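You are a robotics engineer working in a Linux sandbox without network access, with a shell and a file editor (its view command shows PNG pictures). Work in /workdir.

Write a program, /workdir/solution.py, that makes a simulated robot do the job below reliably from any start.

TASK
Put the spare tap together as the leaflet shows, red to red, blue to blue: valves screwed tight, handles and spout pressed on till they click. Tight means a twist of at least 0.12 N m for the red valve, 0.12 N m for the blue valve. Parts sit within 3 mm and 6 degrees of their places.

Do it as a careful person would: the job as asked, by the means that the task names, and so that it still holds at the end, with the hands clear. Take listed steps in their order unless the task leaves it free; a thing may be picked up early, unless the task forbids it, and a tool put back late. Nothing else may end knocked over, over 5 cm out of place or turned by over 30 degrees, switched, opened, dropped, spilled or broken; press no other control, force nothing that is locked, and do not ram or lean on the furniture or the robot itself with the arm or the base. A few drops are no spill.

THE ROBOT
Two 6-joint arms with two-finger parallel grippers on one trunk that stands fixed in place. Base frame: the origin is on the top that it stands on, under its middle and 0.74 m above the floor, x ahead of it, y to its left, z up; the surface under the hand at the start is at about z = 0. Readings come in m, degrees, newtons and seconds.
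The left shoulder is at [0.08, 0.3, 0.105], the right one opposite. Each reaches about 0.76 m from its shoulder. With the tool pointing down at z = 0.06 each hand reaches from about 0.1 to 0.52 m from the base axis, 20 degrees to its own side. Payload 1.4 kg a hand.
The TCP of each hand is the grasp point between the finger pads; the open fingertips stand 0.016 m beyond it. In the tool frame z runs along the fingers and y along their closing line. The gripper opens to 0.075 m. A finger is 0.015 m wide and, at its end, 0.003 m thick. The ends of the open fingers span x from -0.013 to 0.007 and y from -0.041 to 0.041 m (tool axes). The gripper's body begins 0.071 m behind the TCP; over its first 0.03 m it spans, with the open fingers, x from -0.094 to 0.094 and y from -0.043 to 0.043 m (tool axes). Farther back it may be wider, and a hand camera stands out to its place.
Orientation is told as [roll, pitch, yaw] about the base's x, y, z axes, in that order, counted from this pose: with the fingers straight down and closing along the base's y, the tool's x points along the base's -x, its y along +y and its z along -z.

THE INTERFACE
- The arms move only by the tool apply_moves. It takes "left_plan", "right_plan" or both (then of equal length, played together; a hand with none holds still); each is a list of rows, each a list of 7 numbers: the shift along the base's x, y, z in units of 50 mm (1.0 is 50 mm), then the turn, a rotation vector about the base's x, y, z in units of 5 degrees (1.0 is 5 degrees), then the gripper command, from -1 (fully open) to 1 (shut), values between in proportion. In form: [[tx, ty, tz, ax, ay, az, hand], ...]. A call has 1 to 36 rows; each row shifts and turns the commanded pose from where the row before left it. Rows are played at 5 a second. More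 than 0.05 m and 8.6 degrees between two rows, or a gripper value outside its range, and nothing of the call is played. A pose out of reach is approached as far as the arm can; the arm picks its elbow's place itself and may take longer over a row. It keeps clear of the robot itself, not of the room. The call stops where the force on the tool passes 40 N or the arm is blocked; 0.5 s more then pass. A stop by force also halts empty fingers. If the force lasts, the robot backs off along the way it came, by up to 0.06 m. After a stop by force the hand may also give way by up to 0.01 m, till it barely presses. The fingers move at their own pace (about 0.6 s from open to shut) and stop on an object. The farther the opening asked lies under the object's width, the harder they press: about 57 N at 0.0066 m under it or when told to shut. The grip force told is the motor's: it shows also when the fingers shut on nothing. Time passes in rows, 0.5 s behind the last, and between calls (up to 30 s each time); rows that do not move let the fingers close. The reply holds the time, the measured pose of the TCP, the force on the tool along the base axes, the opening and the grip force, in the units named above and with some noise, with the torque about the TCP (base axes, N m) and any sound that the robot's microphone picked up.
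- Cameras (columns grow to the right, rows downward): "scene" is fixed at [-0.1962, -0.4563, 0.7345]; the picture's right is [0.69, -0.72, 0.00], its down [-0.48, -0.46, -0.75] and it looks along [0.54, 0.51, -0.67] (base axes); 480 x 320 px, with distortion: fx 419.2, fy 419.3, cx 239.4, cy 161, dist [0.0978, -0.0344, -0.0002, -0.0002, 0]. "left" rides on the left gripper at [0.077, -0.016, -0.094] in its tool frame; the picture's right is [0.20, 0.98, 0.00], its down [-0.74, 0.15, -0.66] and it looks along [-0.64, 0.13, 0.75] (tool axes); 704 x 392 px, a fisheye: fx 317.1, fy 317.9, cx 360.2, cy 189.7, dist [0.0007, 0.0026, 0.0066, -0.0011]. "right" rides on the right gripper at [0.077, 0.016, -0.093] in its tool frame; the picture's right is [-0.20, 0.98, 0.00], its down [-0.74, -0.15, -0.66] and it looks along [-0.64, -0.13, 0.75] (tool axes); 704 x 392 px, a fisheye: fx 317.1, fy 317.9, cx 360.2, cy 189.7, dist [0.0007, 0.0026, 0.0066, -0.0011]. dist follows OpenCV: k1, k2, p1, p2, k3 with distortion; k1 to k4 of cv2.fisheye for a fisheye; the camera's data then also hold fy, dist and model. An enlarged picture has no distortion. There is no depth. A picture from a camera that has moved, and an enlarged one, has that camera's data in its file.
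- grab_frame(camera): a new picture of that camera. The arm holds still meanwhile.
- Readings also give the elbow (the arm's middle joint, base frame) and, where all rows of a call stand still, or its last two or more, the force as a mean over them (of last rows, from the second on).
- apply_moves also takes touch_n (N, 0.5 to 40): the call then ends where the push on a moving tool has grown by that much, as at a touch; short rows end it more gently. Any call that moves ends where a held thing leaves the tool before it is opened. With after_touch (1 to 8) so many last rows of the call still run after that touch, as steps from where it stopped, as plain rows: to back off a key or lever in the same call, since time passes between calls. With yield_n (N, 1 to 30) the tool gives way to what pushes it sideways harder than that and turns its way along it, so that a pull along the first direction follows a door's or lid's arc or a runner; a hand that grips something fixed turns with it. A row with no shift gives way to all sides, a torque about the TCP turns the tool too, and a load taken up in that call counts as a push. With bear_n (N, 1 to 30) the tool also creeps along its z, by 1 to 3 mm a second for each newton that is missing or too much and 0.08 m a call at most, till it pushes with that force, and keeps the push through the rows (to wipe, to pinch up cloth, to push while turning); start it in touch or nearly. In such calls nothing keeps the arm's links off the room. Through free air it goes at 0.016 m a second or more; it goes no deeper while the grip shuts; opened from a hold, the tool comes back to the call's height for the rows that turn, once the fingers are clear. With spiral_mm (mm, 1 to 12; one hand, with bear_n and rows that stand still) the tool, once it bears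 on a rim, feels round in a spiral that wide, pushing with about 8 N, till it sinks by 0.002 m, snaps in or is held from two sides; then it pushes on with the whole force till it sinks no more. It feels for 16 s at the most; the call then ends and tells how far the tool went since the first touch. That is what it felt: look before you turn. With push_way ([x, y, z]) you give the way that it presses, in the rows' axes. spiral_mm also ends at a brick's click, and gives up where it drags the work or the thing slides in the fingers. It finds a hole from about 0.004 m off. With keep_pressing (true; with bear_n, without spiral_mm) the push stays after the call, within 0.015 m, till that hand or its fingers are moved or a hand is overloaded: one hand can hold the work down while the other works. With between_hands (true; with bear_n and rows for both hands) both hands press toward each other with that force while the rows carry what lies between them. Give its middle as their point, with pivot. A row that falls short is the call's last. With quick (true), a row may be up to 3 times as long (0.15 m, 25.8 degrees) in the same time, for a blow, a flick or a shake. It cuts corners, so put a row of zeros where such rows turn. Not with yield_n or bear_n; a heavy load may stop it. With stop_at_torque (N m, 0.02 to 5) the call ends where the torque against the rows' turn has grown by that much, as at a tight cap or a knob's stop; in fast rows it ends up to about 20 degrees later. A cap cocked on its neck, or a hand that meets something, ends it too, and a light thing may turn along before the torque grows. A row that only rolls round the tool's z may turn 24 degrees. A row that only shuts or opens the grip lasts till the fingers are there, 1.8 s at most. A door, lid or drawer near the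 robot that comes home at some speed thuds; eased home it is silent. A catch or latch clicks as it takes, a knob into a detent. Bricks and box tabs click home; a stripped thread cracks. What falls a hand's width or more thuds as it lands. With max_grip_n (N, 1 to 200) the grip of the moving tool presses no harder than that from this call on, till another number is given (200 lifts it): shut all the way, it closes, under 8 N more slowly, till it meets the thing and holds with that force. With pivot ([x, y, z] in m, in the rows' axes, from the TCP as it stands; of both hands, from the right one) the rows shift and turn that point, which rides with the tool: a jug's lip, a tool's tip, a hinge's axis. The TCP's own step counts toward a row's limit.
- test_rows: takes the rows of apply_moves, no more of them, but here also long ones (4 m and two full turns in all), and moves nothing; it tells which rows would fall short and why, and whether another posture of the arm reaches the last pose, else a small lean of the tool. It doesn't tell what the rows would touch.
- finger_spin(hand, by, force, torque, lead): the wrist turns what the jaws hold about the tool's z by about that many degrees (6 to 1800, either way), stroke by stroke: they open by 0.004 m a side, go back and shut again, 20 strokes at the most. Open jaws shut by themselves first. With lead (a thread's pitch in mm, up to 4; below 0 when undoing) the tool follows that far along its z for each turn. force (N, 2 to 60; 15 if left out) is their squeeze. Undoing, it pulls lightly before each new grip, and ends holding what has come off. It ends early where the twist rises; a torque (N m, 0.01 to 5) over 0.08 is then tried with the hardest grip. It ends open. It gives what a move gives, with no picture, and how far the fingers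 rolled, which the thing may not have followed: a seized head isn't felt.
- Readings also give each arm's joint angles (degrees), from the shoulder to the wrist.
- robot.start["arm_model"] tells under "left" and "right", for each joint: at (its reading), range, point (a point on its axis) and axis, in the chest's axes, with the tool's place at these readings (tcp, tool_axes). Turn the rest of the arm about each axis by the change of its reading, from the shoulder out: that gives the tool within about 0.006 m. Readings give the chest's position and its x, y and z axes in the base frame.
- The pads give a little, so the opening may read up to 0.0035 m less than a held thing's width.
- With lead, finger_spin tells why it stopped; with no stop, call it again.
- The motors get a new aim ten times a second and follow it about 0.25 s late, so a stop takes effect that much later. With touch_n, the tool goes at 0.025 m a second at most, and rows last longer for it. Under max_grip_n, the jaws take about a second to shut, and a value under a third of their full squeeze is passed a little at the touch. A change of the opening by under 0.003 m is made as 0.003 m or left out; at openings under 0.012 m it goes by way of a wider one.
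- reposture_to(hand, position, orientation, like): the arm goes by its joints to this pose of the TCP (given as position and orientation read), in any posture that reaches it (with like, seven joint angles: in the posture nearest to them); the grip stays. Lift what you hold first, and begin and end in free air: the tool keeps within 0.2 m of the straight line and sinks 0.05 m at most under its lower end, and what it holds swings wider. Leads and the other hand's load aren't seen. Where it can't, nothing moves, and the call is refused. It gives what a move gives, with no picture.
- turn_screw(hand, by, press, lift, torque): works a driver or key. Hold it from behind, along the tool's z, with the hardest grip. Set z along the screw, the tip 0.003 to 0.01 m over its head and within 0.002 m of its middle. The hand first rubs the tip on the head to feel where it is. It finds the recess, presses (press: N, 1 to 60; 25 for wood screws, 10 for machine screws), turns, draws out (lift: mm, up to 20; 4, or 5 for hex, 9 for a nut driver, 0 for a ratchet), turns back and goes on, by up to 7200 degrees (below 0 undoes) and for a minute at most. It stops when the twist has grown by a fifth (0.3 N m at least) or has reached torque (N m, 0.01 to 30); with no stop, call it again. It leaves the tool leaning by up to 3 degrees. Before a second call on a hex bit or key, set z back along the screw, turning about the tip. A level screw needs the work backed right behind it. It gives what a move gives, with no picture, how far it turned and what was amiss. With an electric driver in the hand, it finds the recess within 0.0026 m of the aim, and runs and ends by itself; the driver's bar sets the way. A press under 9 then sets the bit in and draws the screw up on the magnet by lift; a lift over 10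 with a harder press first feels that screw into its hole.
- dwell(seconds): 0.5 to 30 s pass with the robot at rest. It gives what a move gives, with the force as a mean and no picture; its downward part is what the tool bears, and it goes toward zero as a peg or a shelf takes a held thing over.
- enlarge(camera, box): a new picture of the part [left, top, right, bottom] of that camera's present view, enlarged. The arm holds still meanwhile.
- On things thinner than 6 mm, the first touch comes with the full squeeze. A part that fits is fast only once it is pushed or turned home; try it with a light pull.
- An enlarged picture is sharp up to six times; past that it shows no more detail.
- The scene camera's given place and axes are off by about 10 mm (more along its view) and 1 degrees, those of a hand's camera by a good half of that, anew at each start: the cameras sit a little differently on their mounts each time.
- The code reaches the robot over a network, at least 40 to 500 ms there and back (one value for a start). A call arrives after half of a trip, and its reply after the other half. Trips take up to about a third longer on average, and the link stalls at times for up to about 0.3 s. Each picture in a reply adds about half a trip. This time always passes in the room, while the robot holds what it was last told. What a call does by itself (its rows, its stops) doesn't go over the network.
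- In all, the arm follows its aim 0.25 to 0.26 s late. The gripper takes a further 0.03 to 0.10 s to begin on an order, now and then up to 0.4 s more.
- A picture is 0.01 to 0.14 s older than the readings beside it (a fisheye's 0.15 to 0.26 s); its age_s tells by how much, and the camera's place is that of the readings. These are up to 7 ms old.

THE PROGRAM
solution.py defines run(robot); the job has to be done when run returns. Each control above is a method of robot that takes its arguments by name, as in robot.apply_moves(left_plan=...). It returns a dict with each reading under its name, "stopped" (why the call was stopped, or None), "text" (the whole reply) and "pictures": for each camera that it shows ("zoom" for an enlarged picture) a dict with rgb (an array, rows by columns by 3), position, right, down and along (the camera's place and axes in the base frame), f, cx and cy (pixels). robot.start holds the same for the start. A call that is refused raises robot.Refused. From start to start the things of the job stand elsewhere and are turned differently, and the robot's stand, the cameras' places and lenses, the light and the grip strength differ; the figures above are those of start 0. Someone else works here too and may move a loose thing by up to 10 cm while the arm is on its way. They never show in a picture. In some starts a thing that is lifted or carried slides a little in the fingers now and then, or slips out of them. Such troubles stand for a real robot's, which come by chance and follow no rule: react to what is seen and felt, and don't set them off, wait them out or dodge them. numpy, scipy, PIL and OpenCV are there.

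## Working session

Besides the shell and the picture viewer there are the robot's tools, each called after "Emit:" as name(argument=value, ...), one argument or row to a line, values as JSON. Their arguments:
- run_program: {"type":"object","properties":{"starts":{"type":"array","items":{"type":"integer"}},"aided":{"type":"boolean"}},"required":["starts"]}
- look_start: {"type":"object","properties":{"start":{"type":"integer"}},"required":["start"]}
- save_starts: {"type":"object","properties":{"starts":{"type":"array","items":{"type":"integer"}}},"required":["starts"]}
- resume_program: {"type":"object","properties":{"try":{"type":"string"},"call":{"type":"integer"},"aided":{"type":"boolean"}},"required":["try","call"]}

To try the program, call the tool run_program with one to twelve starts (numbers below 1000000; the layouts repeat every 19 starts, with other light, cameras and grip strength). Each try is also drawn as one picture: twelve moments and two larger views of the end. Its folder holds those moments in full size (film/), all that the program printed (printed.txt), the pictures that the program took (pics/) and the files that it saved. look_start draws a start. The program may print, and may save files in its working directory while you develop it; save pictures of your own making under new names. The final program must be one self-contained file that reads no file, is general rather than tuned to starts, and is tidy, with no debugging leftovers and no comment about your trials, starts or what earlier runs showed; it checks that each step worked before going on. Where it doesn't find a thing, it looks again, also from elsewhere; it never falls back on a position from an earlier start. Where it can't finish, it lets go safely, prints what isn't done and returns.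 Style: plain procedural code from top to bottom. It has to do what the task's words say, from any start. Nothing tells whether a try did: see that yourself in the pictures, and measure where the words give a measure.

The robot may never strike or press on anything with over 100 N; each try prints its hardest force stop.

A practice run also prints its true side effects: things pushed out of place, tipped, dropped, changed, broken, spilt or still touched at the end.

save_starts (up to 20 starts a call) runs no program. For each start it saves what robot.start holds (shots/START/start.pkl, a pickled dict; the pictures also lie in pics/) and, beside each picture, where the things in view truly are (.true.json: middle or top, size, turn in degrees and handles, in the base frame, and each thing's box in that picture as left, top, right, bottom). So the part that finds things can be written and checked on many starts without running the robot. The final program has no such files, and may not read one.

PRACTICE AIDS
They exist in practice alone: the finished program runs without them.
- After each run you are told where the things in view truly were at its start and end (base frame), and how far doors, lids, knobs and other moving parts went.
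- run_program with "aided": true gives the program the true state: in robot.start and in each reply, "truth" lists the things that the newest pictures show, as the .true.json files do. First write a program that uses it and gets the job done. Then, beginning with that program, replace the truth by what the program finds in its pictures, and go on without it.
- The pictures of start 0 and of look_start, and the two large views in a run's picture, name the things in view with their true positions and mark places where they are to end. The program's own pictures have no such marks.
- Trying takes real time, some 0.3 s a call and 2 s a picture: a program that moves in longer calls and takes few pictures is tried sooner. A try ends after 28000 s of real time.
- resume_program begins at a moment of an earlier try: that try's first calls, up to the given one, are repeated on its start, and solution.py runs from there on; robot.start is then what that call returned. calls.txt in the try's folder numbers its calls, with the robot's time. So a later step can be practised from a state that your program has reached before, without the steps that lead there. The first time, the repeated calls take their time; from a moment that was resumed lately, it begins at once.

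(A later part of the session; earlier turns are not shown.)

```bash
cd /workdir && cat src/a_geom.py src/b_models.py src/b_parts.py
```

```text
from itertools import product

import cv2
import numpy as np
from scipy.optimize import least_squares
from scipy.spatial.transform import Rotation

MM = 1e-3
DEG = np.pi / 180
UP = np.array([0.0, 0.0, 1.0])
HANDS = ("left", "right")
SIDE = {"left": 1.0, "right": -1.0}
inv = np.linalg.inv
norm = np.linalg.norm


class Trouble(Exception):
    """A step did not work out."""


# ---------------------------------------------------------------- frames

def unit(v):
    v = np.asarray(v, float)
    return v / (norm(v, axis=-1, keepdims=True) + 1e-12)


def rot(v):
    return Rotation.from_rotvec(np.asarray(v, float)).as_matrix()


def rvec(R):
    return Rotation.from_matrix(R).as_rotvec()


def about(axis, angle):
    """Rotations about x, y or z (0, 1, 2) for any array of angles."""
    angle = np.asarray(angle, float)
    i, j = (axis + 1) % 3, (axis + 2) % 3
    R = np.zeros(angle.shape + (3, 3))
    R[..., axis, axis] = 1
    R[..., i, i] = R[..., j, j] = np.cos(angle)
    R[..., j, i] = np.sin(angle)
    R[..., i, j] = -np.sin(angle)
    return R


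def frame(p=(0, 0, 0), R=np.eye(3)):
    p, R = np.asarray(p, float), np.asarray(R, float)
    T = np.zeros(np.broadcast_shapes(p.shape[:-1], R.shape[:-2]) + (4, 4))
    T[..., :3, :3], T[..., :3, 3], T[..., 3, 3] = R, p, 1
    return T


def flat(x, y, yaw=0.0, z=0.0):
    return frame(np.stack(np.broadcast_arrays(x, y, z), -1), about(2, yaw))


def apply(T, X):
    X = np.asarray(X, float)
    if T.ndim == 2:
        return X @ T[:3, :3].T + T[:3, 3]
    return X @ np.swapaxes(T[..., :3, :3], -1, -2) + T[..., None, :3, 3]


def twist(x):
    return frame(x[:3], rot(x[3:]))


def untwist(T):
    return np.concatenate([T[..., :3, 3], rvec(T[..., :3, :3])], -1)


def shifted(T, d):
    return frame(T[..., :3, 3] + d, T[..., :3, :3])


def raised(T, height):
    return shifted(T, UP * height)


def backed(T, distance):
    return T @ frame([0, 0, -distance])


def apart(A, B):
    return norm(A[:3, 3] - B[:3, 3])


def yaw_of(T):
    return np.arctan2(T[..., 1, 0], T[..., 0, 0])


def wrap(angle, period=2 * np.pi):
    return (angle + period / 2) % period - period / 2


def swing(a, b):
    """The smallest rotation that takes direction a to direction b."""
    axis = np.cross(unit(a), unit(b))
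    return rot(unit(axis) * np.arctan2(norm(axis), unit(a) @ unit(b)))


def angle_between(a, b):
    return np.arccos(np.clip((unit(a) * unit(b)).sum(-1), -1, 1))


# ---------------------------------------------------------------- cameras

def camera_of(picture):
    u, _, vt = np.linalg.svd(np.array([picture["right"], picture["down"], picture["along"]], float).T)
    return {"T": frame(picture["position"], u @ vt), "rgb": np.asarray(picture["rgb"]),
            "f": np.array([picture["f"], picture.get("fy", picture["f"])]),
            "c": np.array([picture["cx"], picture["cy"]]),
            "fisheye": picture.get("model") == "fisheye",
            "dist": np.array(picture.get("dist", [0] * 4), float)}


def stretch(cam, t):
    k, s = cam["dist"], t * t
    if cam["fisheye"]:
        return 1 + s * (k[0] + s * (k[1] + s * (k[2] + s * k[3])))
    s = np.minimum(s, 1.5)
    return 1 + s * (k[0] + s * k[1])


def project(cam, X):
    Y = (X - cam["T"][:3, 3]) @ cam["T"][:3, :3]
    r = np.hypot(Y[..., 0], Y[..., 1]) + 1e-12
    t = np.arctan2(r, Y[..., 2]) if cam["fisheye"] else r / np.maximum(Y[..., 2], 1e-4)
    return Y[..., :2] * (t * stretch(cam, t) / r)[..., None] * cam["f"] + cam["c"]


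def rays(cam, uv):
    m = (np.asarray(uv, float) - cam["c"]) / cam["f"]
    d = t = norm(m, axis=-1) + 1e-12
    for _ in range(6):
        t = d / stretch(cam, t)
    t = t if cam["fisheye"] else np.arctan(t)
    return np.concatenate([m * (np.sin(t) / d)[..., None], np.cos(t)[..., None]], -1) @ cam["T"][:3, :3].T


def on_level(cam, uv, z):
    eye, r = cam["T"][:3, 3], rays(cam, uv)
    return eye + r * ((z - eye[2]) / np.minimum(r[..., 2], -1e-3))[..., None]


# ---------------------------------------------------------------- shapes (drawn in mm)

def lathe(at, profile, rings=None, R=np.eye(3)):
    """A turned solid from (radius, height) pairs; rings are the circles that show as edges."""
    return {"kind": "lathe", "T": frame(np.array(at) * MM, R), "profile": np.array(profile, float) * MM,
            "rings": np.array(profile if rings is None else rings, float).reshape(-1, 2) * MM}


def box(at, half, R=np.eye(3)):
    return {"kind": "box", "T": frame(np.array(at) * MM, R), "half": np.array(half, float) * MM}


def hexagon(apothem, bottom, top):
    return {"kind": "hexagon", "T": frame([0, 0, (bottom + top) / 2 * MM]), "apothem": apothem * MM, "half": (top - bottom) / 2 * MM}


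def wire(points):
    return {"kind": "wire", "T": np.eye(4), "points": np.array(points, float) * MM}


def bow(at, radius, tube):
    """The upper half of a ring that stands in the x-z plane."""
    return {"kind": "bow", "T": frame(np.array(at) * MM), "radius": radius * MM, "tube": tube * MM}


def placed(model, T):
    return [{**solid, "T": T @ solid["T"]} for solid in model]


def inside(model, X, skin=0.3 * MM):
    hit = np.zeros(X.shape[:-1], bool)
    for solid in model:
        Y = (X - solid["T"][:3, 3]) @ solid["T"][:3, :3]
        x, y, z = np.moveaxis(Y, -1, 0)
        if solid["kind"] == "box":
            hit |= (np.abs(Y) < solid["half"] - skin).all(-1)
        elif solid["kind"] == "lathe":
            r, h = solid["profile"].T
            hit |= (z > h[0] + skin) & (z < h[-1] - skin) & (np.hypot(x, y) < np.interp(z, h, r) - skin)
        elif solid["kind"] == "hexagon":
            hit |= (np.abs(z) < solid["half"] - skin) & (np.maximum(np.abs(y), 0.866 * np.abs(x) + np.abs(y) / 2) < solid["apothem"] - skin)
        elif solid["kind"] == "bow":
            hit |= (z > 0) & (np.hypot(np.hypot(x, z) - solid["radius"], y) < solid["tube"] - skin)
    return hit


def outline(model, eye, step):
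    """Points and directions of all creases and silhouettes as seen from eye, hidden ones too."""
    points, ways = [], []

    def add(T, X, D):
        points.append(apply(T, X))
        ways.append(np.broadcast_to(D, X.shape) @ T[:3, :3].T)

    def line(T, a, b):
        n = max(1, round(norm(b - a) / step))
        add(T, a + (b - a) * (np.arange(n)[:, None] + 0.5) / n, unit(b - a))

    for solid in model:
        T = solid["T"]
        e = (eye - T[:3, 3]) @ T[:3, :3]
        if solid["kind"] == "box":
            for k in range(3):
                for corner in ((1, 1, 1), (1, 1, -1), (1, -1, 1), (1, -1, -1)):
                    a = np.roll(corner, k) * solid["half"]
                    line(T, a, a * np.roll((-1, 1, 1), k))
        elif solid["kind"] == "hexagon":
            corners = about(2, np.arange(7) * 60 * DEG) @ [solid["apothem"] / 0.866, 0, solid["half"]]
            for a, b in zip(corners[:-1], corners[1:]):
                line(T, a, b)
                line(T, a, a * [1, 1, -1])
        elif solid["kind"] == "wire":
            for a, b in zip(solid["points"][:-1], solid["points"][1:]):
                line(T, a, b)
        elif solid["kind"] == "bow":
            a = np.linspace(0, np.pi, max(8, int(np.pi * solid["radius"] / step)))
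            middle = np.c_[np.cos(a), 0 * a, np.sin(a)] * solid["radius"]
            along = np.c_[-np.sin(a), 0 * a, np.cos(a)]
            across = np.cross(along, e - middle)
            toward = np.cross(unit(across), along)
            lean = np.minimum(solid["tube"] / norm(across, axis=1, keepdims=True), 1)
            for s in (-1, 1):
                add(T, middle + solid["tube"] * (s * unit(across) * np.sqrt(1 - lean ** 2) + toward * lean), along)
        else:
            for r, z in solid["rings"]:
                a = np.linspace(0, 2 * np.pi, max(8, int(2 * np.pi * r / step)), endpoint=False)
                add(T, np.c_[r * np.cos(a), r * np.sin(a), 0 * a + z], np.c_[-np.sin(a), np.cos(a), 0 * a])
            for (r0, z0), (r1, z1) in zip(solid["profile"][:-1], solid["profile"][1:]):
                c = (r0 + (r1 - r0) / max(z1 - z0, 1e-6) * (e[2] - z0)) / (np.hypot(e[0], e[1]) + 1e-9)
                if z1 - z0 > 2 * MM and abs(c) < 1:
                    for a in np.arctan2(e[1], e[0]) + np.array([-1, 1]) * np.arccos(c):
                        line(T, about(2, a) @ [r0, 0, z0], about(2, a) @ [r1, 0, z1])
    return np.vstack(points), np.vstack(ways)


SIGHT_STEPS = np.r_[0.8, 1.5, np.arange(2.5, 20, 1.5), np.arange(20, 60, 3), np.arange(60, 170, 7)] * MM


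def in_sight(model, X, eye, steps=SIGHT_STEPS):
    return ~inside(model, X[:, None] + unit(eye - X)[:, None] * steps[:, None]).any(1)


def finger_edges(hand, gap):
    """The edges of the two fingers that stand out in the hand's own camera."""
    edges = []
    for s in (-1, 1):
        points = [(7.8, 20.8, -48.7), (7.4, 6.25, -12.8), (6, 2.1, 16), (6, 0, 16)]
        if gap > 0.01 and gap / 2 + s * SIDE[hand] * 0.016 > 0.012:
            points += [(-5.8, 0, 17), (-24.8, 0.3, -5), (-46.6, 1.8, -30)]
        edges.append(wire([(x, s * (y + gap / MM / 2), z) for x, y, z in points]))
    return edges


TAP_BOARD = np.array([45, 135, 22.5]) * MM
TAP = ([box((0, 0, 11.75), (45, 135, 10.75)),
        lathe((0, 0, 0), [(16, 31), (16, 81)], [(16, 81), (7.55, 81)]),
        lathe((0, 0, 46.1), [(9.8, -78), (9.8, 78)], [], about(0, 90 * DEG))]
       + [lathe((x, y, 22.5), [(4.4, 0), (4.4, 1.8)], [(4.4, 1.8)]) for x in (-32, 32) for y in (-122.2, 122.2)]
       + [lathe((0, y, 0), [(27, 22.5), (27, 25.7), (23.9, 30.3), (20, 30.31), (20, 75)],
                [(27, 25.7), (23.9, 30.3), (20, 75), (10.1, 75), (20.2, 60.7), (20.2, 69.5)]) for y in (-78, 78)])
VALVE = [lathe((0, 0, 0), [(7.7, 0), (9.25, 1.5), (9.25, 5.1)], [(7.7, 0), (9.25, 1.5)]),
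         lathe((0, 0, 0), [(9.5, 5.1), (9.5, 16.1)], [(9.5, 5.1)]),
         lathe((0, 0, 0), [(13.45, 16.1), (13.45, 19.2)]),
         hexagon(11, 19.2, 34.6),
         lathe((0, 0, 0), [(9, 34.6), (9, 37.3)], [(9, 35.4), (9, 37.1)]),
         lathe((0, 0, 0), [(3.8, 37.3), (3.8, 61.2), (3, 62)], [(3.8, 61.2)])]
SHROUD = [lathe((0, 0, 0), [(19.85, 0), (19.55, 11.5), (18.55, 19), (16.5, 25.3), (5.55, 27.4)], [(19.85, 0), (16.5, 25.3), (5.55, 27.4)])]
HANDLE = ([lathe((0, 0, 0), [(12, 0), (12, 23.7), (10.95, 24.8)], [(12, 0), (12, 15.35), (12, 23.7), (10.95, 24.8)]),
           lathe((0, 0, 0), [(9.5, 24.8), (9.5, 25.9), (8.5, 26.8)], [(9.5, 24.8), (8.5, 26.8)])]
          + [lathe((0, 0, 17.4), [(4.7, 10), (4.4, 18), (5.9, 22), (5.9, 25.3), (3, 28.5)], [], about(2, turn * DEG) @ about(1, 90 * DEG))
             for turn in (0, 90, 180, 270)])
SPOUT = [lathe((0, 0, 0), [(7, -23), (7, 0)], [(7, -23)]),
         lathe((0, 0, 0), [(14.1, 0), (14.1, 6), (11.5, 8.5)], [(14.1, 0), (14.1, 6)]),
         lathe((0, 0, 0), [(8.85, 8.5), (8.85, 82.8)], []),
         bow((50, 0, 82.8), 50, 8.85),
         lathe((100, 0, 0), [(10.35, 67), (10.35, 83.8)])]
HOLDER = [box((0, 0, 13.5), (100, 40, 13.5))] + [lathe((x, 0, 26.9), [(9, 0), (9, 0.1)], [(9, 0.1)]) for x in (5, 70)]
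FILTER_BLOCK = [box((0, 0, 12.5), (75, 35, 12.5))]
LEAFLET = [wire([(0, -209, 4), (0, 209, 4), (150, 209, 263), (150, -209, 263), (0, -209, 4)])]
```

```bash
cd /workdir && cat src/c_vision.py
```

```text
# ---------------------------------------------------------------- fitting shapes to pictures

def prepare(cam, cast=None):
    """Adds log brightness and colour, the colours counted from the table's grey unless their cast is given."""
    L = np.log(cv2.GaussianBlur(cam["rgb"].astype(np.float32), (0, 0), 0.7) + 12)
    red, yellow = L[..., 0] - L[..., 1], L[..., 1] - L[..., 2]
    v, u = np.mgrid[:L.shape[0], :L.shape[1]]
    cam["blind"] = np.hypot(u - cam["c"][0], v - cam["c"][1]) > (1.09 * cam["f"][0] if cam["fisheye"] else 1e4)
    cam["hidden"] = cam["blind"]
    if cast is None:
        X = on_level(cam, np.dstack([u, v])[::6, ::6], 0)
        table = (np.abs(X[..., 0] - 0.22) < 0.26) & (np.abs(X[..., 1]) < 0.65) & (v[::6, ::6] < 0.6 * len(v))
        grey = (np.abs(red) < 0.3) & (np.abs(yellow) < 0.25) & ~cam["blind"]
        pick = grey[::6, ::6] & (table | (table.sum() < 300))
        cast = [np.median(channel[::6, ::6][pick]) if pick.any() else 0 for channel in (red, yellow)]
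    cam.update(cast=cast, red=red - cast[0], yellow=yellow - cast[1], light=L.mean(2))
    cam["features"] = np.dstack([cam["light"], 1.4 * cam["red"], 1.6 * cam["yellow"]])
    return cam


def sample(image, uv):
    uv = np.asarray(uv, np.float32)
    pts = uv.reshape(-1, 2)
    pts = np.pad(pts, ((0, -len(pts) % 512 + 512), (0, 0))).reshape(-1, 512, 2)
    out = cv2.remap(np.asarray(image, np.float32), pts, None, cv2.INTER_LINEAR, borderMode=cv2.BORDER_REPLICATE)
    return out.reshape(-1, *image.shape[2:])[:uv.size // 2].reshape(uv.shape[:-1] + image.shape[2:])


def shows(cam, uv):
    h, w = cam["hidden"].shape
    u, v = np.clip(uv[..., 0], 0, w - 1).round().astype(int), np.clip(uv[..., 1], 0, h - 1).round().astype(int)
    return (u > 2) & (u < w - 3) & (v > 2) & (v < h - 3) & ~cam["hidden"][v, u]


def hull_mask(cam, X, grow=0):
    """The pixels that the convex hull of some points covers."""
    mask = np.zeros(cam["hidden"].shape, np.uint8)
    X = X[unit(X - cam["T"][:3, 3]) @ cam["T"][:3, 2] > 0.1]
    if len(X) > 2:
        hull = cv2.convexHull(np.clip(project(cam, X), -9000, 9000).round().astype(np.int32))
        cv2.fillConvexPoly(mask, hull, 1)
        if grow:
            cv2.polylines(mask, [hull], True, 1, 2 * int(grow) + 1)
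    return mask > 0


def model_mask(cam, model, T, grow=2):
    mask = np.zeros(cam["hidden"].shape, bool)
    eye = apply(inv(T), cam["T"][:3, 3])
    for solid in model:
        X = apply(T, outline([solid], eye, 0.004)[0]) if solid["kind"] != "lathe" or len(solid["rings"]) else None
        if solid["kind"] == "lathe":
            X = apply(T, outline([{**solid, "rings": solid["profile"]}], eye, 0.003)[0])
        if solid["kind"] == "bow":
            X = X.reshape(2, -1, 3)
            for k in range(0, X.shape[1] - 1, 4):
                mask |= hull_mask(cam, X[:, k:k + 6].reshape(-1, 3), grow)
        else:
            mask |= hull_mask(cam, X, grow)
    return mask


def hand_mask(cam, tool, gap):
    tip = [(6.5, 0, 16.5), (6.5, 2.5, 16.5), (-6, 0, 17.3), (-6, 2.5, 17), (7.6, 6.5, -13), (7.6, 0, -13), (-32, 0.5, -13)]
    root = [(7.6, 6.5, -13), (7.6, 0, -13), (-32, 0.5, -13), (8, 21.5, -49), (7, 25.5, -56), (7, 25.5, -69),
            (7, 1, -69), (-75, 2, -60), (-75, 25, -69)]
    mask = np.zeros(cam["hidden"].shape, bool)
    for s in (-1, 1):
        for points in (tip, root):
            mask |= hull_mask(cam, apply(tool, (np.array(points) * MM + [0, gap / 2, 0]) * [1, s, 1]), 3)
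    for y in np.arange(-66, 66, 12):
        corners = [(x, y + d, z) for x in (8, -30) for d in (0, 12) for z in (-59, -85)]
        mask |= hull_mask(cam, apply(tool, np.array(corners) * MM), 3)
    return mask


def edges_in(cam, model, T, pixels=4):
    eye = apply(inv(T), cam["T"][:3, 3])
    X, D = outline(model, eye, pixels * norm(eye) / cam["f"][0])
    ok = shows(cam, project(cam, apply(T, X)))
    ok[ok] = in_sight(model, X[ok], eye)
    ok[ok] = in_sight(cam.get("screen", ()), apply(T, X[ok]), cam["T"][:3, 3], SIGHT_STEPS[2:])
    return X[ok], D[ok]


def with_normals(cam, T, X, D):
    uv = project(cam, apply(T, X))
    t = unit(project(cam, apply(T, X + D * 1e-4)) - uv)
    return uv, np.stack([-t[..., 1], t[..., 0]], -1)


def nearest_edges(cam, uv, n, sigma):
    """For each point, the offset along its normal to the likeliest edge, and a weight from 0 to 1."""
    reach = np.ceil(2.5 * sigma) + 2
    s = np.arange(-reach, reach + 0.01, 0.5)
    line = uv[:, None] + n[:, None] * s[:, None]
    profile = sum(sample(cam["features"], line + k * n[:, None, ::-1] * [1, -1]) for k in (-1.2, 0, 1.2)) / 3
    G = norm(profile[:, 2:] - profile[:, :-2], axis=-1) * shows(cam, line[:, 1:-1])
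    a, b, c = G[:, :-2], G[:, 1:-1], G[:, 2:]
    w = (b >= a) * (b > c) * (a > 0) * (c > 0) * b ** 2 / (b ** 2 + 0.06 ** 2) * np.exp(-0.5 * (s[2:-2] / sigma) ** 2)
    best = np.arange(len(w)), w.argmax(1)
    fine = 0.25 * (a - c) / np.minimum(a - 2 * b + c, -1e-9)
    return s[2:-2][best[1]] + np.clip(fine[best], -0.5, 0.5), w[best]


def fit(cams, model, T, spread, sigmas=(5, 3.5, 2.5, 1.5, 1.1), prior=None):
    """Moves a shape till its edges lie on those in the pictures.

    spread is how far it may shift along and turn about its own axes from the prior pose.
    Gives the pose, the share of its edges that were found, and the information matrix of the pose."""
    prior, stiff = T if prior is None else prior, 1 / np.array(spread, float) ** 2
    for sigma in sigmas:
        seen = [(cam, *edges_in(cam, model, T)) for cam in cams]
        for _ in range(3):
            H, g, weights = np.zeros((6, 6)), np.zeros(6), [np.zeros(3)]
            for cam, X, D in seen:
                if len(X) < 3:
                    continue
                uv, n = with_normals(cam, T, X, D)
                d, w = nearest_edges(cam, uv, n, sigma)
                J = ((project(cam, apply(T @ NUDGES, X)) - uv) * n).sum(-1) / 1e-5
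                H += J * w @ J.T / sigma ** 2
                g += J * w @ d / sigma ** 2
                weights.append(w)
            T = T @ twist(np.linalg.solve(H + np.diag(stiff), g - stiff * untwist(inv(prior) @ T)))
    return T, np.concatenate(weights).mean(), H


NUDGES = np.array([twist(x) for x in np.eye(6) * 1e-5])


def edge_field(cam, blur):
    """Edge directions as doubled angles, their lengths near 1 on a clear edge."""
    if ("field", blur) not in cam:
        F = cv2.GaussianBlur(cam["features"], (0, 0), blur)
        gx, gy = cv2.Sobel(F, -1, 1, 0) / 8, cv2.Sobel(F, -1, 0, 1) / 8
        xx, xy, yy = (gx * gx).sum(2), (gx * gy).sum(2), (gy * gy).sum(2)
        cam["field", blur] = np.dstack([xx - yy, 2 * xy]) / (xx + yy + (0.05 / (0.5 + blur)) ** 2)[..., None]
    return cam["field", blur]


def edge_scores(cam, uv, n, blur):
    field = sample(edge_field(cam, blur), uv)
    return (field[..., 0] * (n[..., 0] ** 2 - n[..., 1] ** 2) + field[..., 1] * 2 * n[..., 0] * n[..., 1]) * shows(cam, uv)


def slide(cam, model, T, reach):
    """How well a shape's edges agree at best, and its pose then, turned about the camera by up to reach pixels."""
    X, D = edges_in(cam, model, T, 4)
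    if len(X) < 8:
        return 0.0, T
    uv, n = with_normals(cam, T, X, D)
    steps = np.arange(-reach, reach + 1, 2.0)
    shifts = np.stack(np.meshgrid(steps, steps), -1).reshape(-1, 2)
    score = edge_scores(cam, uv + shifts[:, None], n, 1.5).mean(1) - 0.05 * (shifts ** 2).sum(1) / reach ** 2
    R = swing(*rays(cam, uv.mean(0) + np.array([[0, 0], shifts[score.argmax()]])))
    return score.max() * len(X) / (len(X) + 6), frame(cam["T"][:3, 3] - R @ cam["T"][:3, 3], R) @ T


# ---------------------------------------------------------------- finding things

GRID = np.array([-0.06, -0.86]), np.array([0.70, 0.90])


def from_above(cam, image, z, cell):
    """An image spread over the level z, zero where the camera doesn't see it, and the cells' places."""
    x, y = np.meshgrid(*(np.arange(a, b, cell) for a, b in zip(*GRID)), indexing="ij")
    X = np.dstack([x, y, 0 * x + z])
    uv = project(cam, X)
    return sample(image, uv) * (shows(cam, uv) & (unit(X - cam["T"][:3, 3])[..., 2] < -0.4)), X


def is_wood(cam):
    return (cam["yellow"] > 0.2) & (cam["yellow"] < 0.65) & (cam["red"] > 0.1) & (cam["red"] < 0.6)


def boards(cam, half, z, count):
    """The likeliest poses of a wooden board of that size whose top is at z."""
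    cell = 0.005
    wood, X = from_above(cam, is_wood(cam) * 2.0 - 1, z, cell)
    offsets = np.stack(np.meshgrid(*[np.arange(-33, 34) * cell] * 2, indexing="ij"), -1)
    yaws, scores = np.arange(-90, 90, 5) * DEG, []
    for yaw in yaws:
        out = (np.abs(offsets @ about(2, yaw)[:2, :2]) - half).max(-1)
        kernel = ((out < 0) - 0.6 * ((out > 0.004) & (out < 0.02))) / (out < 0).sum()
        scores.append(cv2.filter2D(wood + 0.4 * np.abs(wood), -1, kernel, borderType=cv2.BORDER_CONSTANT))
    scores, found = np.array(scores), []
    for _ in range(count):
        k, i, j = np.unravel_index(scores.argmax(), scores.shape)
        if scores[k, i, j] > 0.3:
            found.append(flat(*X[i, j, :2], yaws[k]))
        scores[:, norm(X - X[i, j], axis=-1) < 0.05] = 0
    return found


ANY_POSE = [0.03] * 3 + [6 * DEG] * 3


def fit_anyhow(cam, model, T, reach=24):
    T, _, _ = fit([cam], model, slide(cam, model, T, reach)[1], [0.02] * 3 + [4 * DEG] * 3, (7, 5, 3.5))
    return fit([cam], model, T, ANY_POSE, (3.5, 2.5, 1.5, 1.1))
```

```bash
cd /workdir && cat src/d_arm.py src/e_calib.py
```

```text
# ---------------------------------------------------------------- the arms

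DOWN = np.diag([-1.0, 1.0, -1.0])
UPPER_ARM, FOREARM, FOREARM_BEND, WRIST_LINK = 0.264, 0.2523, 13.75 * DEG, 0.074
WRIST_TO_TCP = np.array([0.0436, 0.0, 0.1665])
# Joints: heading, shoulder, elbow, wrist pitch, wrist sway, roll.
LOWEST = np.array([-140, -60, 30, -86, -84, -116]) * DEG
HIGHEST = np.array([140, 110, 160, 87, 84, 116]) * DEG
OPEN = 0.075


def arm_base(hand):
    return np.array([0.06, 0.3 * SIDE[hand], 0.0])


def chain(hand, q):
    """Shoulder, elbow, wrist pitch joint and tool frame for any array of postures."""
    heading, a, b, c, sway, roll = np.moveaxis(q, -1, 0)
    out = np.stack([np.cos(heading), np.sin(heading), 0 * heading], -1)

    def link(length, lean):
        return length * (out * np.sin(lean)[..., None] + UP * np.cos(lean)[..., None])

    shoulder = arm_base(hand) + 0.02 * out + 0.105 * UP
    elbow = shoulder + link(UPPER_ARM, a)
    wrist = elbow + link(FOREARM, a + b - FOREARM_BEND)
    R = about(2, heading) @ about(1, a + b + c - np.pi) @ about(0, sway) @ DOWN @ about(2, roll)
    return shoulder, elbow, wrist, frame(wrist + link(WRIST_LINK, a + b + c) + R @ WRIST_TO_TCP, R)


def forward(hand, q):
    return chain(hand, q)[3]


def inverse(hand, T):
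    """Postures for any array of tool frames; the elbow comes out straight where they are too far."""
    R = T[..., :3, :3]
    W = T[..., :3, 3] - R @ WRIST_TO_TCP - arm_base(hand)
    heading = np.arctan2(W[..., 1], W[..., 0])
    A = about(2, -heading) @ R
    x, z = A[..., 0], A[..., 2]
    lean = wrap(np.arctan2(z[..., 0], z[..., 2]) - 2.0) + 2.0
    u = np.hypot(W[..., 0], W[..., 1]) - 0.02 - WRIST_LINK * np.sin(lean)
    v = W[..., 2] - 0.105 - WRIST_LINK * np.cos(lean)
    bend = np.arccos(np.clip((u * u + v * v - UPPER_ARM ** 2 - FOREARM ** 2) / (2 * UPPER_ARM * FOREARM), -1, 1))
    a = np.arctan2(u, v) - np.arctan2(FOREARM * np.sin(bend), UPPER_ARM + FOREARM * np.cos(bend))
    x0 = -about(1, lean - np.pi)[..., 0]
    roll = np.arctan2((np.cross(x0, x) * z).sum(-1), (x0 * x).sum(-1))
    b = bend + FOREARM_BEND
    return np.stack([heading, a, b, lean - a - b, np.arcsin(np.clip(z[..., 1], -1, 1)), roll], -1)


def joint_room(q):
    return np.minimum(q - LOWEST, HIGHEST - q).min(-1)


# ---------------------------------------------------------------- keeping clear

# Balls (x, y, z, radius in mm) that fill a finger, y from its pad, and the rest of the hand.
FINGER_BALLS = np.array([
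    (4.5, 1.2, 15, 1.5), (-4.5, 1.2, 15.5, 1.5), (4.5, 2, 8, 2.2), (-3, 2, 8, 2.2), (-11, 2, 8, 2.2),
    (4, 2.5, 0, 3), (-7, 2.5, 0, 3), (-18, 2.5, 0, 3), (3, 3.5, -12, 4), (-12, 3.5, -12, 4), (-27, 3.5, -12, 4),
    (0, 6, -26, 7), (-18, 6, -26, 7), (-36, 6, -26, 7), (-3, 9, -41, 10), (-26, 9, -41, 10), (-48, 9, -41, 10),
    (-5, 12, -59, 13), (-31, 12, -59, 13), (-57, 12, -59, 13), (-83, 12, -61, 13)]) * MM
BODY_BALLS = np.array(
    [(x, y, -77, 15) for x in (-7, -44, -81) for y in (-30, 0, 30)]
    + [(-82, 0, -97, 18), (-44, 0, -100, 31), (-44, 0, -132, 33), (-44, 0, -168, 40)]) * MM
CAMERA_BALLS = np.array([(5, 3, -116, 9), (25, 6, -112, 9), (45, 10, -108, 9), (64, 13, -104, 9), (85, 17, -100, 21)]) * MM


def hand_balls(hand, gap, load=None):
    """Balls round a hand and its load, the roomier the farther they are from the grasp point."""
    finger = FINGER_BALLS + [0, gap / 2, 0, 0]
    balls = np.vstack([finger, finger * [1, -1, 1, 1], BODY_BALLS, CAMERA_BALLS * [1, -SIDE[hand], 1, 1]])
    balls[:, 3] += 0.03 * np.maximum(-balls[:, 2], 0)
    return balls if load is None else np.vstack([balls, load])


def link_balls(shoulder, elbow, wrist):
    t = np.linspace(0, 1, 6)[:, None]
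    upper = shoulder[..., None, :] * (1 - t) + elbow[..., None, :] * t
    fore = elbow[..., None, :] * (1 - t[1:]) + wrist[..., None, :] * t[1:]
    return np.concatenate([upper, fore], -2), np.array([50, 40, 36, 36, 40, 48, 52, 48, 42, 40, 42]) * MM


def block(T, half, round_by=0.0, padding=0.0):
    """An obstacle: a box, rounded about its z and padded all over; with no half width it is a cylinder."""
    return inv(T), np.array(half, float), round_by, padding, T[:3, 3], norm(half) + round_by + padding


def drum(T, radius, bottom, top):
    return block(T @ frame([0, 0, (bottom + top) / 2 * MM]), (0, 0, (top - bottom) / 2 * MM), radius * MM)


def rod(a, b, radius):
    return block(frame((a + b) / 2, swing(UP, b - a + 1e-6)), (0, 0, norm(b - a) / 2), 0.0, radius)


def room_to(blocks, X, radii):
    """The smallest distance from balls to the obstacles, for each leading index of X; 0.1 stands for far."""
    room = np.full(X.shape[:-2], 0.1)
    low, high = X.reshape(-1, 3).min(0), X.reshape(-1, 3).max(0)
    for to_local, half, round_by, padding, centre, size in blocks:
        if norm(centre - np.clip(centre, low, high)) > size + 0.08:
            continue
        d = np.abs(X @ to_local[:3, :3].T + to_local[:3, 3]) - half
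        x, y, z = d[..., 0], d[..., 1], d[..., 2]
        r = np.sqrt(np.maximum(x, 0) ** 2 + np.maximum(y, 0) ** 2) + np.minimum(np.maximum(x, y), 0) - round_by
        d = np.sqrt(np.maximum(r, 0) ** 2 + np.maximum(z, 0) ** 2) + np.minimum(np.maximum(r, z), 0)
        room = np.minimum(room, (d - radii).min(-1) - padding)
    return room


def clearance(arm, q, balls, blocks, at_table=False):
    """How far a hand and its arm are from the obstacles and the table; at_table lets the fingers come down to it."""
    hand = arm["hand"]
    shoulder, elbow, wrist, T = chain(hand, q + deflection(hand, arm["errors"], q, 0))
    X = apply(T @ twist(arm["errors"][11:]), balls[:, :3])
    links, radii = link_balls(shoulder, elbow, wrist)
    room = np.minimum(room_to(blocks, X, balls[:, 3]), room_to(blocks, links[..., 2:, :], radii[2:]))
    far = balls[:, 2] < -0.035
    heights = X[..., 2] - balls[:, 3]
    room = np.minimum(room, heights[..., far].min(-1) if at_table else 0.55 * heights.min(-1))
    big = balls[:, 3] > 0.012
    own = np.concatenate([links[..., :7, :], shoulder[..., None, :] * [1, 1, 0.4]], -2)
    gaps = norm(X[..., big, None, :] - own[..., None, :, :], axis=-1) - balls[big, 3, None] - np.r_[radii[:7], 0.055]
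    gaps = gaps.min((-1, -2))
    return np.minimum(room, np.where(gaps > 0.01, 1.0, gaps - 0.002))


def between(q0, q1, step=3 * DEG):
    return np.linspace(q0, q1, int(np.abs(q1 - q0).max() / step) + 2)


CHANCE = np.random.default_rng(0)


def find_path(arm, q0, q1, balls, blocks, margin=0.025):
    """Postures to pass through from q0 to q1: straight if that is clear, else by two growing trees."""
    hand, ends = arm["hand"], np.array([q0, q1])
    places = forward(hand, ends)[:, :3, 3]
    at_ends = clearance(arm, ends, balls, blocks)
    at_ends = np.minimum(0.75 * at_ends, at_ends - 0.002)

    def clear(a, b):
        q = between(a, b)
        away = norm(forward(hand, q)[:, None, :3, 3] - places, axis=-1)
        return (clearance(arm, q, balls, blocks) > np.minimum((at_ends + 0.12 * away).min(1), margin)).all()

    if clear(q0, q1):
        return [q0, q1]
    trees = [[[q0]], [[q1]]]
    for tree, T in zip(trees, forward(hand, ends)):
        for q in inverse(hand, np.array([way(T, distance) for way in (raised, backed) for distance in (0.04, 0.1)])):
            if joint_room(q) > 0 and clear(tree[0][0], q):
                tree.append(tree[0] + [q])
    for trial in range(700):
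        spread = min(0.15 + trial / 400, 0.8) * np.array([0.6, 1, 1, 1.2, 1, 1])
        aim = q0 + (q1 - q0) * CHANCE.random() + CHANCE.normal(size=6) * spread - np.array([0, 0.7, 0.5, 0, 0, 0]) * spread
        aim = np.clip(aim, LOWEST, HIGHEST)
        reached = []
        for tree in trees:
            branch = min(tree, key=lambda b: norm(b[-1] - aim))
            for part in (1, 0.3, 0.1):
                q = branch[-1] + (aim - branch[-1]) * part
                if clear(branch[-1], q):
                    tree.append(branch + [q])
                    if part == 1:
                        reached.append(tree[-1])
                    break
        if len(reached) == 2:
            return shortened(hand, reached[0] + reached[1][-2::-1], clear)
    raise Trouble(f"no clear way for the {hand} arm")


def shortened(hand, path, clear):
    """Cuts a path's corners and pulls it taut, as far as it stays clear."""
    def length(q):
        return norm(np.diff(q, axis=0), axis=1).sum() + 8 * norm(np.diff(forward(hand, q)[:, :3, 3], axis=0), axis=1).sum()

    short = [path[0]]
    while len(path) > 1:
        k = next(k for k in range(len(path) - 1, 0, -1) if k == 1 or clear(path[0], path[k]))
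        short += [(path[0] + path[k]) / 2, path[k]]
        path = path[k:]
    for k in CHANCE.integers(1, len(short) - 1, 600):
        a, old, b = short[k - 1:k + 2]
        new = np.clip(old + ((a + b) / 2 - old) * CHANCE.random() + CHANCE.normal(size=6) * 0.1 * CHANCE.random(), LOWEST, HIGHEST)
        if length(np.array([a, new, b])) < length(np.array([a, old, b])) - 0.002 and clear(a, new) and clear(new, b):
            short[k] = new
    return short


def rows_through(frames, grip, step=0.045, turn=8.2 * DEG):
    """Rows for apply_moves that lead through a close sequence of tool frames."""
    cost = [max(norm(b[:3, 3] - a[:3, 3]) / step, norm(rvec(b[:3, :3] @ a[:3, :3].T)) / turn) + 1e-6
            for a, b in zip(frames[:-1], frames[1:])]
    total = np.r_[0, np.cumsum(cost)]
    rows, last = [], frames[0]
    for s in np.linspace(0, total[-1], int(np.ceil(total[-1])) + 1)[1:]:
        k = min(np.searchsorted(total, s), len(cost)) - 1
        a, b, t = frames[k], frames[k + 1], (s - total[k]) / cost[k]
        T = frame(a[:3, 3] + t * (b[:3, 3] - a[:3, 3]), rot(t * rvec(b[:3, :3] @ a[:3, :3].T)) @ a[:3, :3])
        rows.append([*((T[:3, 3] - last[:3, 3]) / 0.05), *(rvec(T[:3, :3] @ last[:3, :3].T) / (5 * DEG)), grip])
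        last = T
    return [[float(v) for v in row] for row in rows]


# ---------------------------------------------------------------- where the hands truly are

# An arm's errors: joint zeros (6), sag per N m (4), play in the joints (1), seat of the hand (6).
USUAL_ERRORS = np.r_[[0] * 6, 0.11, 0.22, 0.3, 0.0, 0.1, [0] * 6] * DEG
ERROR_SPREAD = np.r_[np.array([1, 1, 1.5, 2, 1.5, 1.5, 0.04, 0.12, 0.3, 0.5, 0.12]) * DEG, [1.2 * MM] * 3, [0.4 * DEG] * 3]
SIGHTING_NOISE = np.diag(np.r_[[0.8 * MM] * 3, [0.15 * DEG] * 3] ** 2)


def weight_torques(hand, q):
    """Roughly what the arm's own weight puts on its shoulder, elbow, wrist pitch and wrist sway."""
    shoulder, elbow, wrist, T = chain(hand, q)
    sway = T[..., :3, 3] - T[..., :3, :3] @ WRIST_TO_TCP
    grip = T[..., :3, 3] + T[..., :3, :3] @ [-0.03, 0, -0.11]
    masses = [((shoulder + elbow) / 2, 1.2), ((elbow + wrist) / 2, 1.0), ((wrist + sway) / 2, 0.45), (grip, 1.0)]
    plane = about(2, q[..., 0]) @ about(1, q[..., 1:4].sum(-1) - np.pi)
    joints = [(shoulder, plane[..., 1]), (elbow, plane[..., 1]), (wrist, plane[..., 1]), (sway, plane[..., 0])]
    return np.stack([sum((np.cross(at - point, -9.8 * mass * UP) * axis).sum(-1) for at, mass in masses[k:])
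                     for k, (point, axis) in enumerate(joints)], -1)


def deflection(hand, errors, q, slack):
    sag = np.zeros(q.shape)
    sag[..., 1:5] = errors[6:10] * weight_torques(hand, q)
    return errors[:6] + sag - errors[10] * slack


def true_tool(hand, errors, q, slack):
    return forward(hand, q + deflection(hand, errors, q, slack)) @ twist(errors[11:])


def motor_posture(arm, T):
    """What the motors have to read for the hand to be truly at T, play left aside."""
    q = inverse(arm["hand"], T @ inv(twist(arm["errors"][11:])))
    guess = q - deflection(arm["hand"], arm["errors"], q, 0)
    return q - deflection(arm["hand"], arm["errors"], guess, 0)


def camera_mount(hand, cams):
    """The camera's true seat on the hand, from the open fingers in pictures whose poses are in the tool frame."""
    model = finger_edges(hand, OPEN)
    X, D = edges_in(cams[0], model, np.eye(4), 7)
    n = with_normals(cams[0], np.eye(4), X, D)[1]
    steps = np.arange(-24, 24.1, 1.2) * MM
    shifts = np.stack(np.meshgrid(steps, steps, steps), -1).reshape(-1, 3)
    shifts = shifts[norm(shifts, axis=1) < 0.03]
    uv = project(cams[0], X + shifts[:, None])
    score = np.mean([edge_scores(cam, uv, n, 1.5).mean(1) for cam in cams], 0) - 100 * (shifts ** 2).sum(1)
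    T = frame(shifts[score.argmax()])
    T = fit(cams, model, T, [0.01] * 3 + [0.4 * DEG] * 3, (3, 2, 1.5, 1.1), prior=np.eye(4))[0]
    return inv(T) @ cams[0]["T"]


def note_sighting(job, cam, T, H):
    arm = job["arms"][cam["hand"]]
    weight = np.linalg.cholesky(inv(inv(0.3 * H + np.eye(6)) + SIGHTING_NOISE)).T
    arm["sightings"].append((cam["q"], cam["slack"], inv(T) @ cam["tool"], weight))


def calibrate(job):
    """Finds the tap's place and both arms' errors that explain all sightings of the tap."""
    arms, n = list(job["arms"].values()), len(USUAL_ERRORS)
    seen = [[np.array(column) for column in zip(*arm["sightings"])] for arm in arms]

    def misfits(x):
        out = [x[3:]]
        for arm, sightings, scaled in zip(arms, seen, x[3:].reshape(2, n)):
            if sightings:
                q, slack, tool_from_tap, weight = sightings
                tool = true_tool(arm["hand"], USUAL_ERRORS + scaled * ERROR_SPREAD, q, slack)
                misfit = weight @ untwist(tool_from_tap @ inv(tool) @ flat(*x[:3]))[..., None]
                out.append((misfit / (1 + (misfit ** 2).sum(1, keepdims=True) / 20) ** 0.4).ravel())
        return np.concatenate(out)

    x = np.r_[job["tap"][:2, 3], yaw_of(job["tap"]), np.ravel([(a["errors"] - USUAL_ERRORS) / ERROR_SPREAD for a in arms])]
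    x = least_squares(misfits, x, x_scale=np.r_[0.01, 0.01, 0.02, np.ones(2 * n)], max_nfev=25, ftol=1e-4).x
    change, job["tap"] = flat(*x[:3]) @ inv(job["tap"]), flat(*x[:3])
    for poses in (job["parts"], job["things"]):
        poses.update({name: change @ T for name, T in poses.items()})
    for arm, scaled in zip(arms, x[3:].reshape(2, n)):
        arm["errors"] = USUAL_ERRORS + scaled * ERROR_SPREAD


def aim_camera(job, cam):
    """Sets a picture's pose by the best present knowledge of its arm."""
    arm = job["arms"][cam["hand"]]
    cam["tool"] = true_tool(cam["hand"], arm["errors"], cam["q"], cam["slack"])
    cam["T"] = cam["tool"] @ arm["mount"]
    cam["hidden"] = cam["blind"] | hand_mask(cam, cam["tool"], cam["gap"])
    return cam


def stands_level(T, within=0.04):
    return abs(T[2, 3]) < within and angle_between(T[:3, 2], UP) < within * 4


def in_view(cam, model, T):
    """The share of a shape's edges that lie in the picture."""
    X = outline(model, apply(inv(T), cam["T"][:3, 3]), 0.004)[0]
    return shows(cam, project(cam, apply(T, X))).mean()


def red_to_the_left(cam, T):
    """The tap's pose, turned so that the post with the red band is on its y axis."""
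    band = 0.0202 * about(2, np.arange(0, 360, 10) * DEG)[..., 0] + [0, 0, 0.065]
    redness = [sample(tint(cam, "red") - tint(cam, "blue"), project(cam, apply(T, band + [0, y, 0]))).sum() for y in (0.078, -0.078)]
    return T if redness[0] >= redness[1] else T @ flat(0, 0, np.pi)


def find_tap(job, cams):
    """Finds the tap in the pictures and calibrates the arms by it."""
    tried = []
    for cam in cams:
        for T in boards(cam, TAP_BOARD[:2], TAP_BOARD[2], 3):
            if in_view(cam, TAP, T) > 0.6:
                T, quality, _ = fit_anyhow(cam, TAP, T)
                if stands_level(T):
                    tried.append((quality, red_to_the_left(cam, T)))
    if not tried or max(quality for quality, _ in tried) < 0.5:
        raise Trouble("the tap isn't in sight")
    quality, T = max(tried, key=lambda found: found[0])
    job["tap"] = flat(*T[:2, 3], yaw_of(T))
    for reach, share in ((50, 0.9), (24, 0.8)):
        for arm in job["arms"].values():
            arm["sightings"] = []
        for cam in cams:
            if in_view(cam, TAP, job["tap"]) > 0.4:
                T, found, H = fit_anyhow(cam, TAP, job["tap"], reach)
                if found > share * min(quality, 0.65):
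                    note_sighting(job, cam, T, H)
        calibrate(job)
        for cam in cams:
            aim_camera(job, cam)
```

```bash
cd /workdir && cat src/f_find.py
```

```text
# ---------------------------------------------------------------- finding the loose things

def tint(cam, colour):
    """How much each pixel looks like brass, red or blue, from 0 to 1."""
    if colour not in cam:
        red, yellow = cam["red"], cam["yellow"]
        value = {"brass": (yellow - 0.5) / 0.25, "red": (red - 0.3 - 0.5 * np.maximum(yellow, 0)) / 0.25,
                 "blue": (-yellow - 0.4 * red - 0.12) / 0.25}[colour]
        cam[colour] = np.clip(value, 0, 1) * ~cam["blind"]
    return cam[colour]


def blobs(cam, mask, z, smallest, largest):
    """Middles at height z of the patches in a mask whose area (square mm) is within the limits."""
    _, _, stats, middles = cv2.connectedComponentsWithStats((mask & ~cam["hidden"]).astype(np.uint8))
    X = on_level(cam, middles[1:], z)
    area = stats[1:, cv2.CC_STAT_AREA] * (norm(X - cam["T"][:3, 3], axis=1) / cam["f"][0] / MM) ** 2
    return [p for p in X[(area > smallest) & (area < largest)] if on_free_table(cam, p)]


def on_free_table(cam, p):
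    u, v = np.clip(project(cam, p).round().astype(int), 0, np.array(cam["hidden"].shape[::-1]) - 1)
    return (GRID[0] < p[:2]).all() and (p[:2] < GRID[1]).all() and unit(p - cam["T"][:3, 3])[2] < -0.35 \
        and not cam["taken"][v, u]


def mark_taken(job, cam):
    """Notes the pixels in which no loose part is to be expected: the leaflet and the robot's feet."""
    cam["taken"] = np.zeros(cam["hidden"].shape, bool)
    if "leaflet" in job["things"]:
        cam["taken"] |= model_mask(cam, LEAFLET, job["things"]["leaflet"], 0)
    cam["taken"] |= model_mask(cam, [lathe((0, 0, 0), [(55, 0), (55, 70)]), lathe((0, 0, 0), [(25, 0), (25, 400)])], np.eye(4))
    for hand in HANDS:
        cam["taken"] |= model_mask(cam, [box((0, 0, 0), (42, 105, 3)), box((0, 0, 60), (42, 45, 60))], frame(arm_base(hand)))


def on_its_side(x, y, yaw, lean=6 * DEG):
    """A valve that lies with its middle at x, y and its stem toward yaw."""
    return flat(x, y, yaw, 0.012) @ frame(R=about(1, 90 * DEG + lean)) @ frame([0, 0, -0.031])


def on_table(T, z=0.0):
    return flat(*T[:2, 3], yaw_of(T), z)


def valves_in(cam):
    body = [(0, y, z) for y in (-6, 0, 6) for z in (9, 16, 23, 30)] + [(0, 0, z) for z in range(41, 61, 3)]
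    beside = [(0, y, z) for y in (-9, 9) for z in (46, 52, 58)] + [(0, y, z) for y in (-17, 17) for z in (8, 28)]
    points = np.array(body + beside + [(0, 0, -6), (0, 0, 68)]) * MM
    weights = np.r_[np.ones(len(body)), -np.ones(len(beside) + 2)] / len(body)
    marks = np.array([(x, y, z) for x in (-6, 0) for y in (-6, 0, 6) for z in (1, 3, 36)]) * MM
    shifts, yaws = np.arange(-14, 15, 2) * MM, np.arange(0, 360, 10) * DEG
    brass = cv2.morphologyEx((tint(cam, "brass") > 0.5).astype(np.uint8), cv2.MORPH_CLOSE, np.ones((3, 3))) > 0
    found = []
    for p in blobs(cam, brass, 0.012, 150, 1500):
        T = on_its_side(*np.meshgrid(p[0] + shifts, p[1] + shifts, yaws)).reshape(-1, 4, 4)
        score = sample(tint(cam, "brass"), project(cam, apply(T, points))) @ weights
        at_marks = project(cam, apply(T, marks))
        marked = {colour: sample(tint(cam, colour), at_marks).mean(1) for colour in COLOURS}
        k = (score + 0.5 * np.maximum(*marked.values())).argmax()
        colour = max(COLOURS, key=lambda c: marked[c][k])
        if score[k] > 0.45:
            found.append({"T": T[k], "colour": colour, "score": score[k] * min(1.0, 0.2 + 4 * marked[colour][k])})
    return found


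def handles_in(cam):
    found = []
    for colour in COLOURS:
        for p in blobs(cam, tint(cam, colour) > 0.5, 0.026, 90, 330):
            around = project(cam, p + 0.016 * about(2, np.arange(0, 360, 15) * DEG)[..., 0])
            if sample(tint(cam, "brass") + tint(cam, colour), around).mean() < 0.06:
                score, T = max((slide(cam, HANDLE, flat(*p[:2], yaw), 2) for yaw in np.arange(0, 90, 9) * DEG),
                               key=lambda pair: pair[0])
                found.append({"T": on_table(T), "colour": colour, "score": 0.4 + score})
    return found


def shrouds_in(cam):
    """Looks for the dark hole in a shroud's top, with bare grey table round about."""
    circle = about(2, np.arange(0, 360, 22.5) * DEG)[..., 0]
    width = int(0.016 * cam["f"][0] / max(cam["T"][2, 3] - 0.027, 0.05)) | 1
    light = cv2.GaussianBlur(cam["light"], (0, 0), width / 14)
    hollow = cv2.morphologyEx(light, cv2.MORPH_BLACKHAT, cv2.getStructuringElement(cv2.MORPH_ELLIPSE, (width, width)))
    v, u = np.nonzero((hollow > 0.25) & (light == cv2.erode(light, np.ones((5, 5)))) & ~cam["hidden"])
    steps = np.arange(-3, 4) * MM
    nearby = np.stack(np.meshgrid(steps, steps, 0), -1).reshape(-1, 1, 3)
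    found = []
    for p in on_level(cam, np.c_[u, v], 0.027):
        if not on_free_table(cam, p):
            continue
        hole, top = (sample(cam["light"], project(cam, p + nearby + r * circle)) for r in (0.003, 0.008))
        contrast = np.percentile(top, 30, axis=1) - hole.mean(1)
        p = p + nearby[contrast.argmax(), 0]
        around = project(cam, np.vstack([p + r * circle for r in (0.011, 0.03, 0.04)]))
        light, red, yellow = (sample(cam[name], around) for name in ("light", "red", "yellow"))
        grey = (np.abs(red) < 0.12) & (np.abs(yellow) < 0.15)
        even = np.abs(light[16:] - np.median(light[16:])) < 0.25
        if contrast.max() > 0.2 and grey[:16].mean() > 0.7 and (grey[16:] & even).mean() > 0.5:
            score, T = slide(cam, SHROUD, flat(*p[:2]), 2)
            found.append({"T": flat(*p[:2]), "colour": None, "score": min(contrast.max(), 0.6) + score})
    return [one for one in found if one is max((other for other in found if apart(one["T"], other["T"]) < 0.02),
                                               key=lambda other: other["score"])]


FINDERS = {"valve": valves_in, "handle": handles_in, "shroud": shrouds_in}
MIDDLES = {"valve": frame([0, 0, 0.031]), "handle": frame([0, 0, 0.014]), "shroud": frame([0, 0, 0.014]),
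           "spout": frame([0.04, 0, 0.07])}
COLOURS = ("red", "blue")


def agreed(job, cams, kind):
    """The things of one kind on which the pictures agree, the surest first."""
    seen = [{**one, "at": one["T"] @ MIDDLES[kind]} for cam in cams for one in FINDERS[kind](cam)]
    seen = [one for one in seen if room_to(fixtures(job), one["at"][None, :3, 3], 0.0) > 0]
    found = []
    while seen:
        best = max(seen, key=lambda one: one["score"])
        same = [one for one in seen if apart(one["at"], best["at"]) < 0.025]
        seen = [one for one in seen if apart(one["at"], best["at"]) >= 0.025]
        views = sum(shows(cam, project(cam, best["at"][:3, 3] + 0.02 * np.r_[np.eye(3), -np.eye(3)])).all()
                    and on_free_table(cam, best["at"][:3, 3]) for cam in cams)
        votes = sum(one["score"] for one in same if one["colour"] == best["colour"])
        middle = np.average([one["at"][:3, 3] for one in same], 0, [one["score"] ** 2 for one in same])
        found.append({**best, "T": shifted(best["T"], middle - best["at"][:3, 3]),
                      "score": votes / (max(views, len(same)) + 1) ** 0.7})
    return sorted(found, key=lambda one: -one["score"])


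def find_board(job, cams, model):
    """The pose of a wooden block other than the tap's board, or None."""
    half, tried = model[0]["half"], []
    for cam in cams:
        for T in boards(cam, half[:2], 2 * half[2], 3):
            if room_to(fixtures(job), raised(T, 0.01)[None, :3, 3], 0.0) > 0.02 and on_free_table(cam, T[:3, 3]):
                for turn in (0, np.pi)[:len(model)]:
                    fitted, quality, _ = fit([cam], model, T @ flat(0, 0, turn), ON_TABLE, (7, 5, 3, 1.5))
                    tried.append((quality * in_view(cam, model, fitted) ** 0.5, on_table(fitted)))
    scores = [sum(q ** 4 for q, B in tried if apart(A, B) < 0.015) * quality for quality, A in tried]
    return tried[np.argmax(scores)][1] if tried and tried[np.argmax(scores)][0] > 0.5 else None


ON_TABLE = [0.02, 0.02, 0.003, 0.7 * DEG, 0.7 * DEG, 8 * DEG]


def find_leaflet(cams):
    """The pose of the leaflet's easel: paper that is lighter and warmer than what lies round it."""
    rim = [(0, y, 0, 1) for y in np.linspace(-0.19, 0.19, 10)]
    rim += [(s, side * 0.209, -side, 0) for side in (-1, 1) for s in np.linspace(0.02, 0.2, 6)]
    slope = np.array([0.5, 0, 0.866])
    edge, inward = (np.array([s * slope + [0, y, 0] for s, y in pairs])
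                    for pairs in ([r[:2] for r in rim], [(r[3], r[2]) for r in rim]))
    T = flat(*np.meshgrid(np.arange(0.36, 0.58, 0.008), np.arange(-0.45, 0.5, 0.008), np.arange(-9, 10, 3) * DEG)).reshape(-1, 4, 4)
    score = 0
    for cam in cams:
        paper = cv2.dilate(cam["light"] + 2 * np.minimum(cam["yellow"], 0.12), np.ones((3, 3)))
        a, b = (project(cam, apply(T, edge + s * inward)) for s in (0.008, -0.012))
        score += (np.clip(sample(paper, a) - sample(paper, b), -0.3, 0.3) * (shows(cam, a) & shows(cam, b))).sum(1)
    return on_table(fit(cams, LEAFLET, T[score.argmax()], ON_TABLE, (7, 5, 3))[0])


def find_spout(cams, holder):
    """The spout that stands in the hole at one end of its holder."""
    poses = [holder @ flat(x, 0, yaw, 0.027) for x in (-0.07, 0.07) for yaw in np.arange(0, 360, 10) * DEG]
    cams = [cam for cam in cams if in_view(cam, HOLDER, holder) > 0.4]
    scores = [sum(slide(cam, SPOUT, T, 6)[0] ** 2 for cam in cams) for T in poses]
    T, quality, _ = fit(cams, SPOUT, poses[np.argmax(scores)], [0.005, 0.005, 0.002, 2 * DEG, 2 * DEG, 8 * DEG], (5, 3.5, 2.5))
    return T, quality


def fixtures(job):
    """Obstacles for the tap, the holder and the other job's kit."""
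    things, blocks = job["things"], [block(job["tap"], TAP_BOARD)]
    if "holder" in things:
        blocks.append(block(things["holder"], (0.1, 0.04, 0.027)))
    if "kit" in things:
        blocks += [block(things["kit"] @ flat(*at), half) for at, half in KIT]
    return blocks


KIT = [((0, 0), (0.075, 0.035, 0.027)), ((-0.04, 0), (0.012, 0.012, 0.063)), ((-0.13, 0), (0.016, 0.016, 0.023)),
       ((0.027, -0.032, 60 * DEG), (0.046, 0.013, 0.17)), ((0.05, 0.375), (0.21, 0.3, 0.105)), ((0.25, 0.26), (0.12, 0.3, 0.27))]
```

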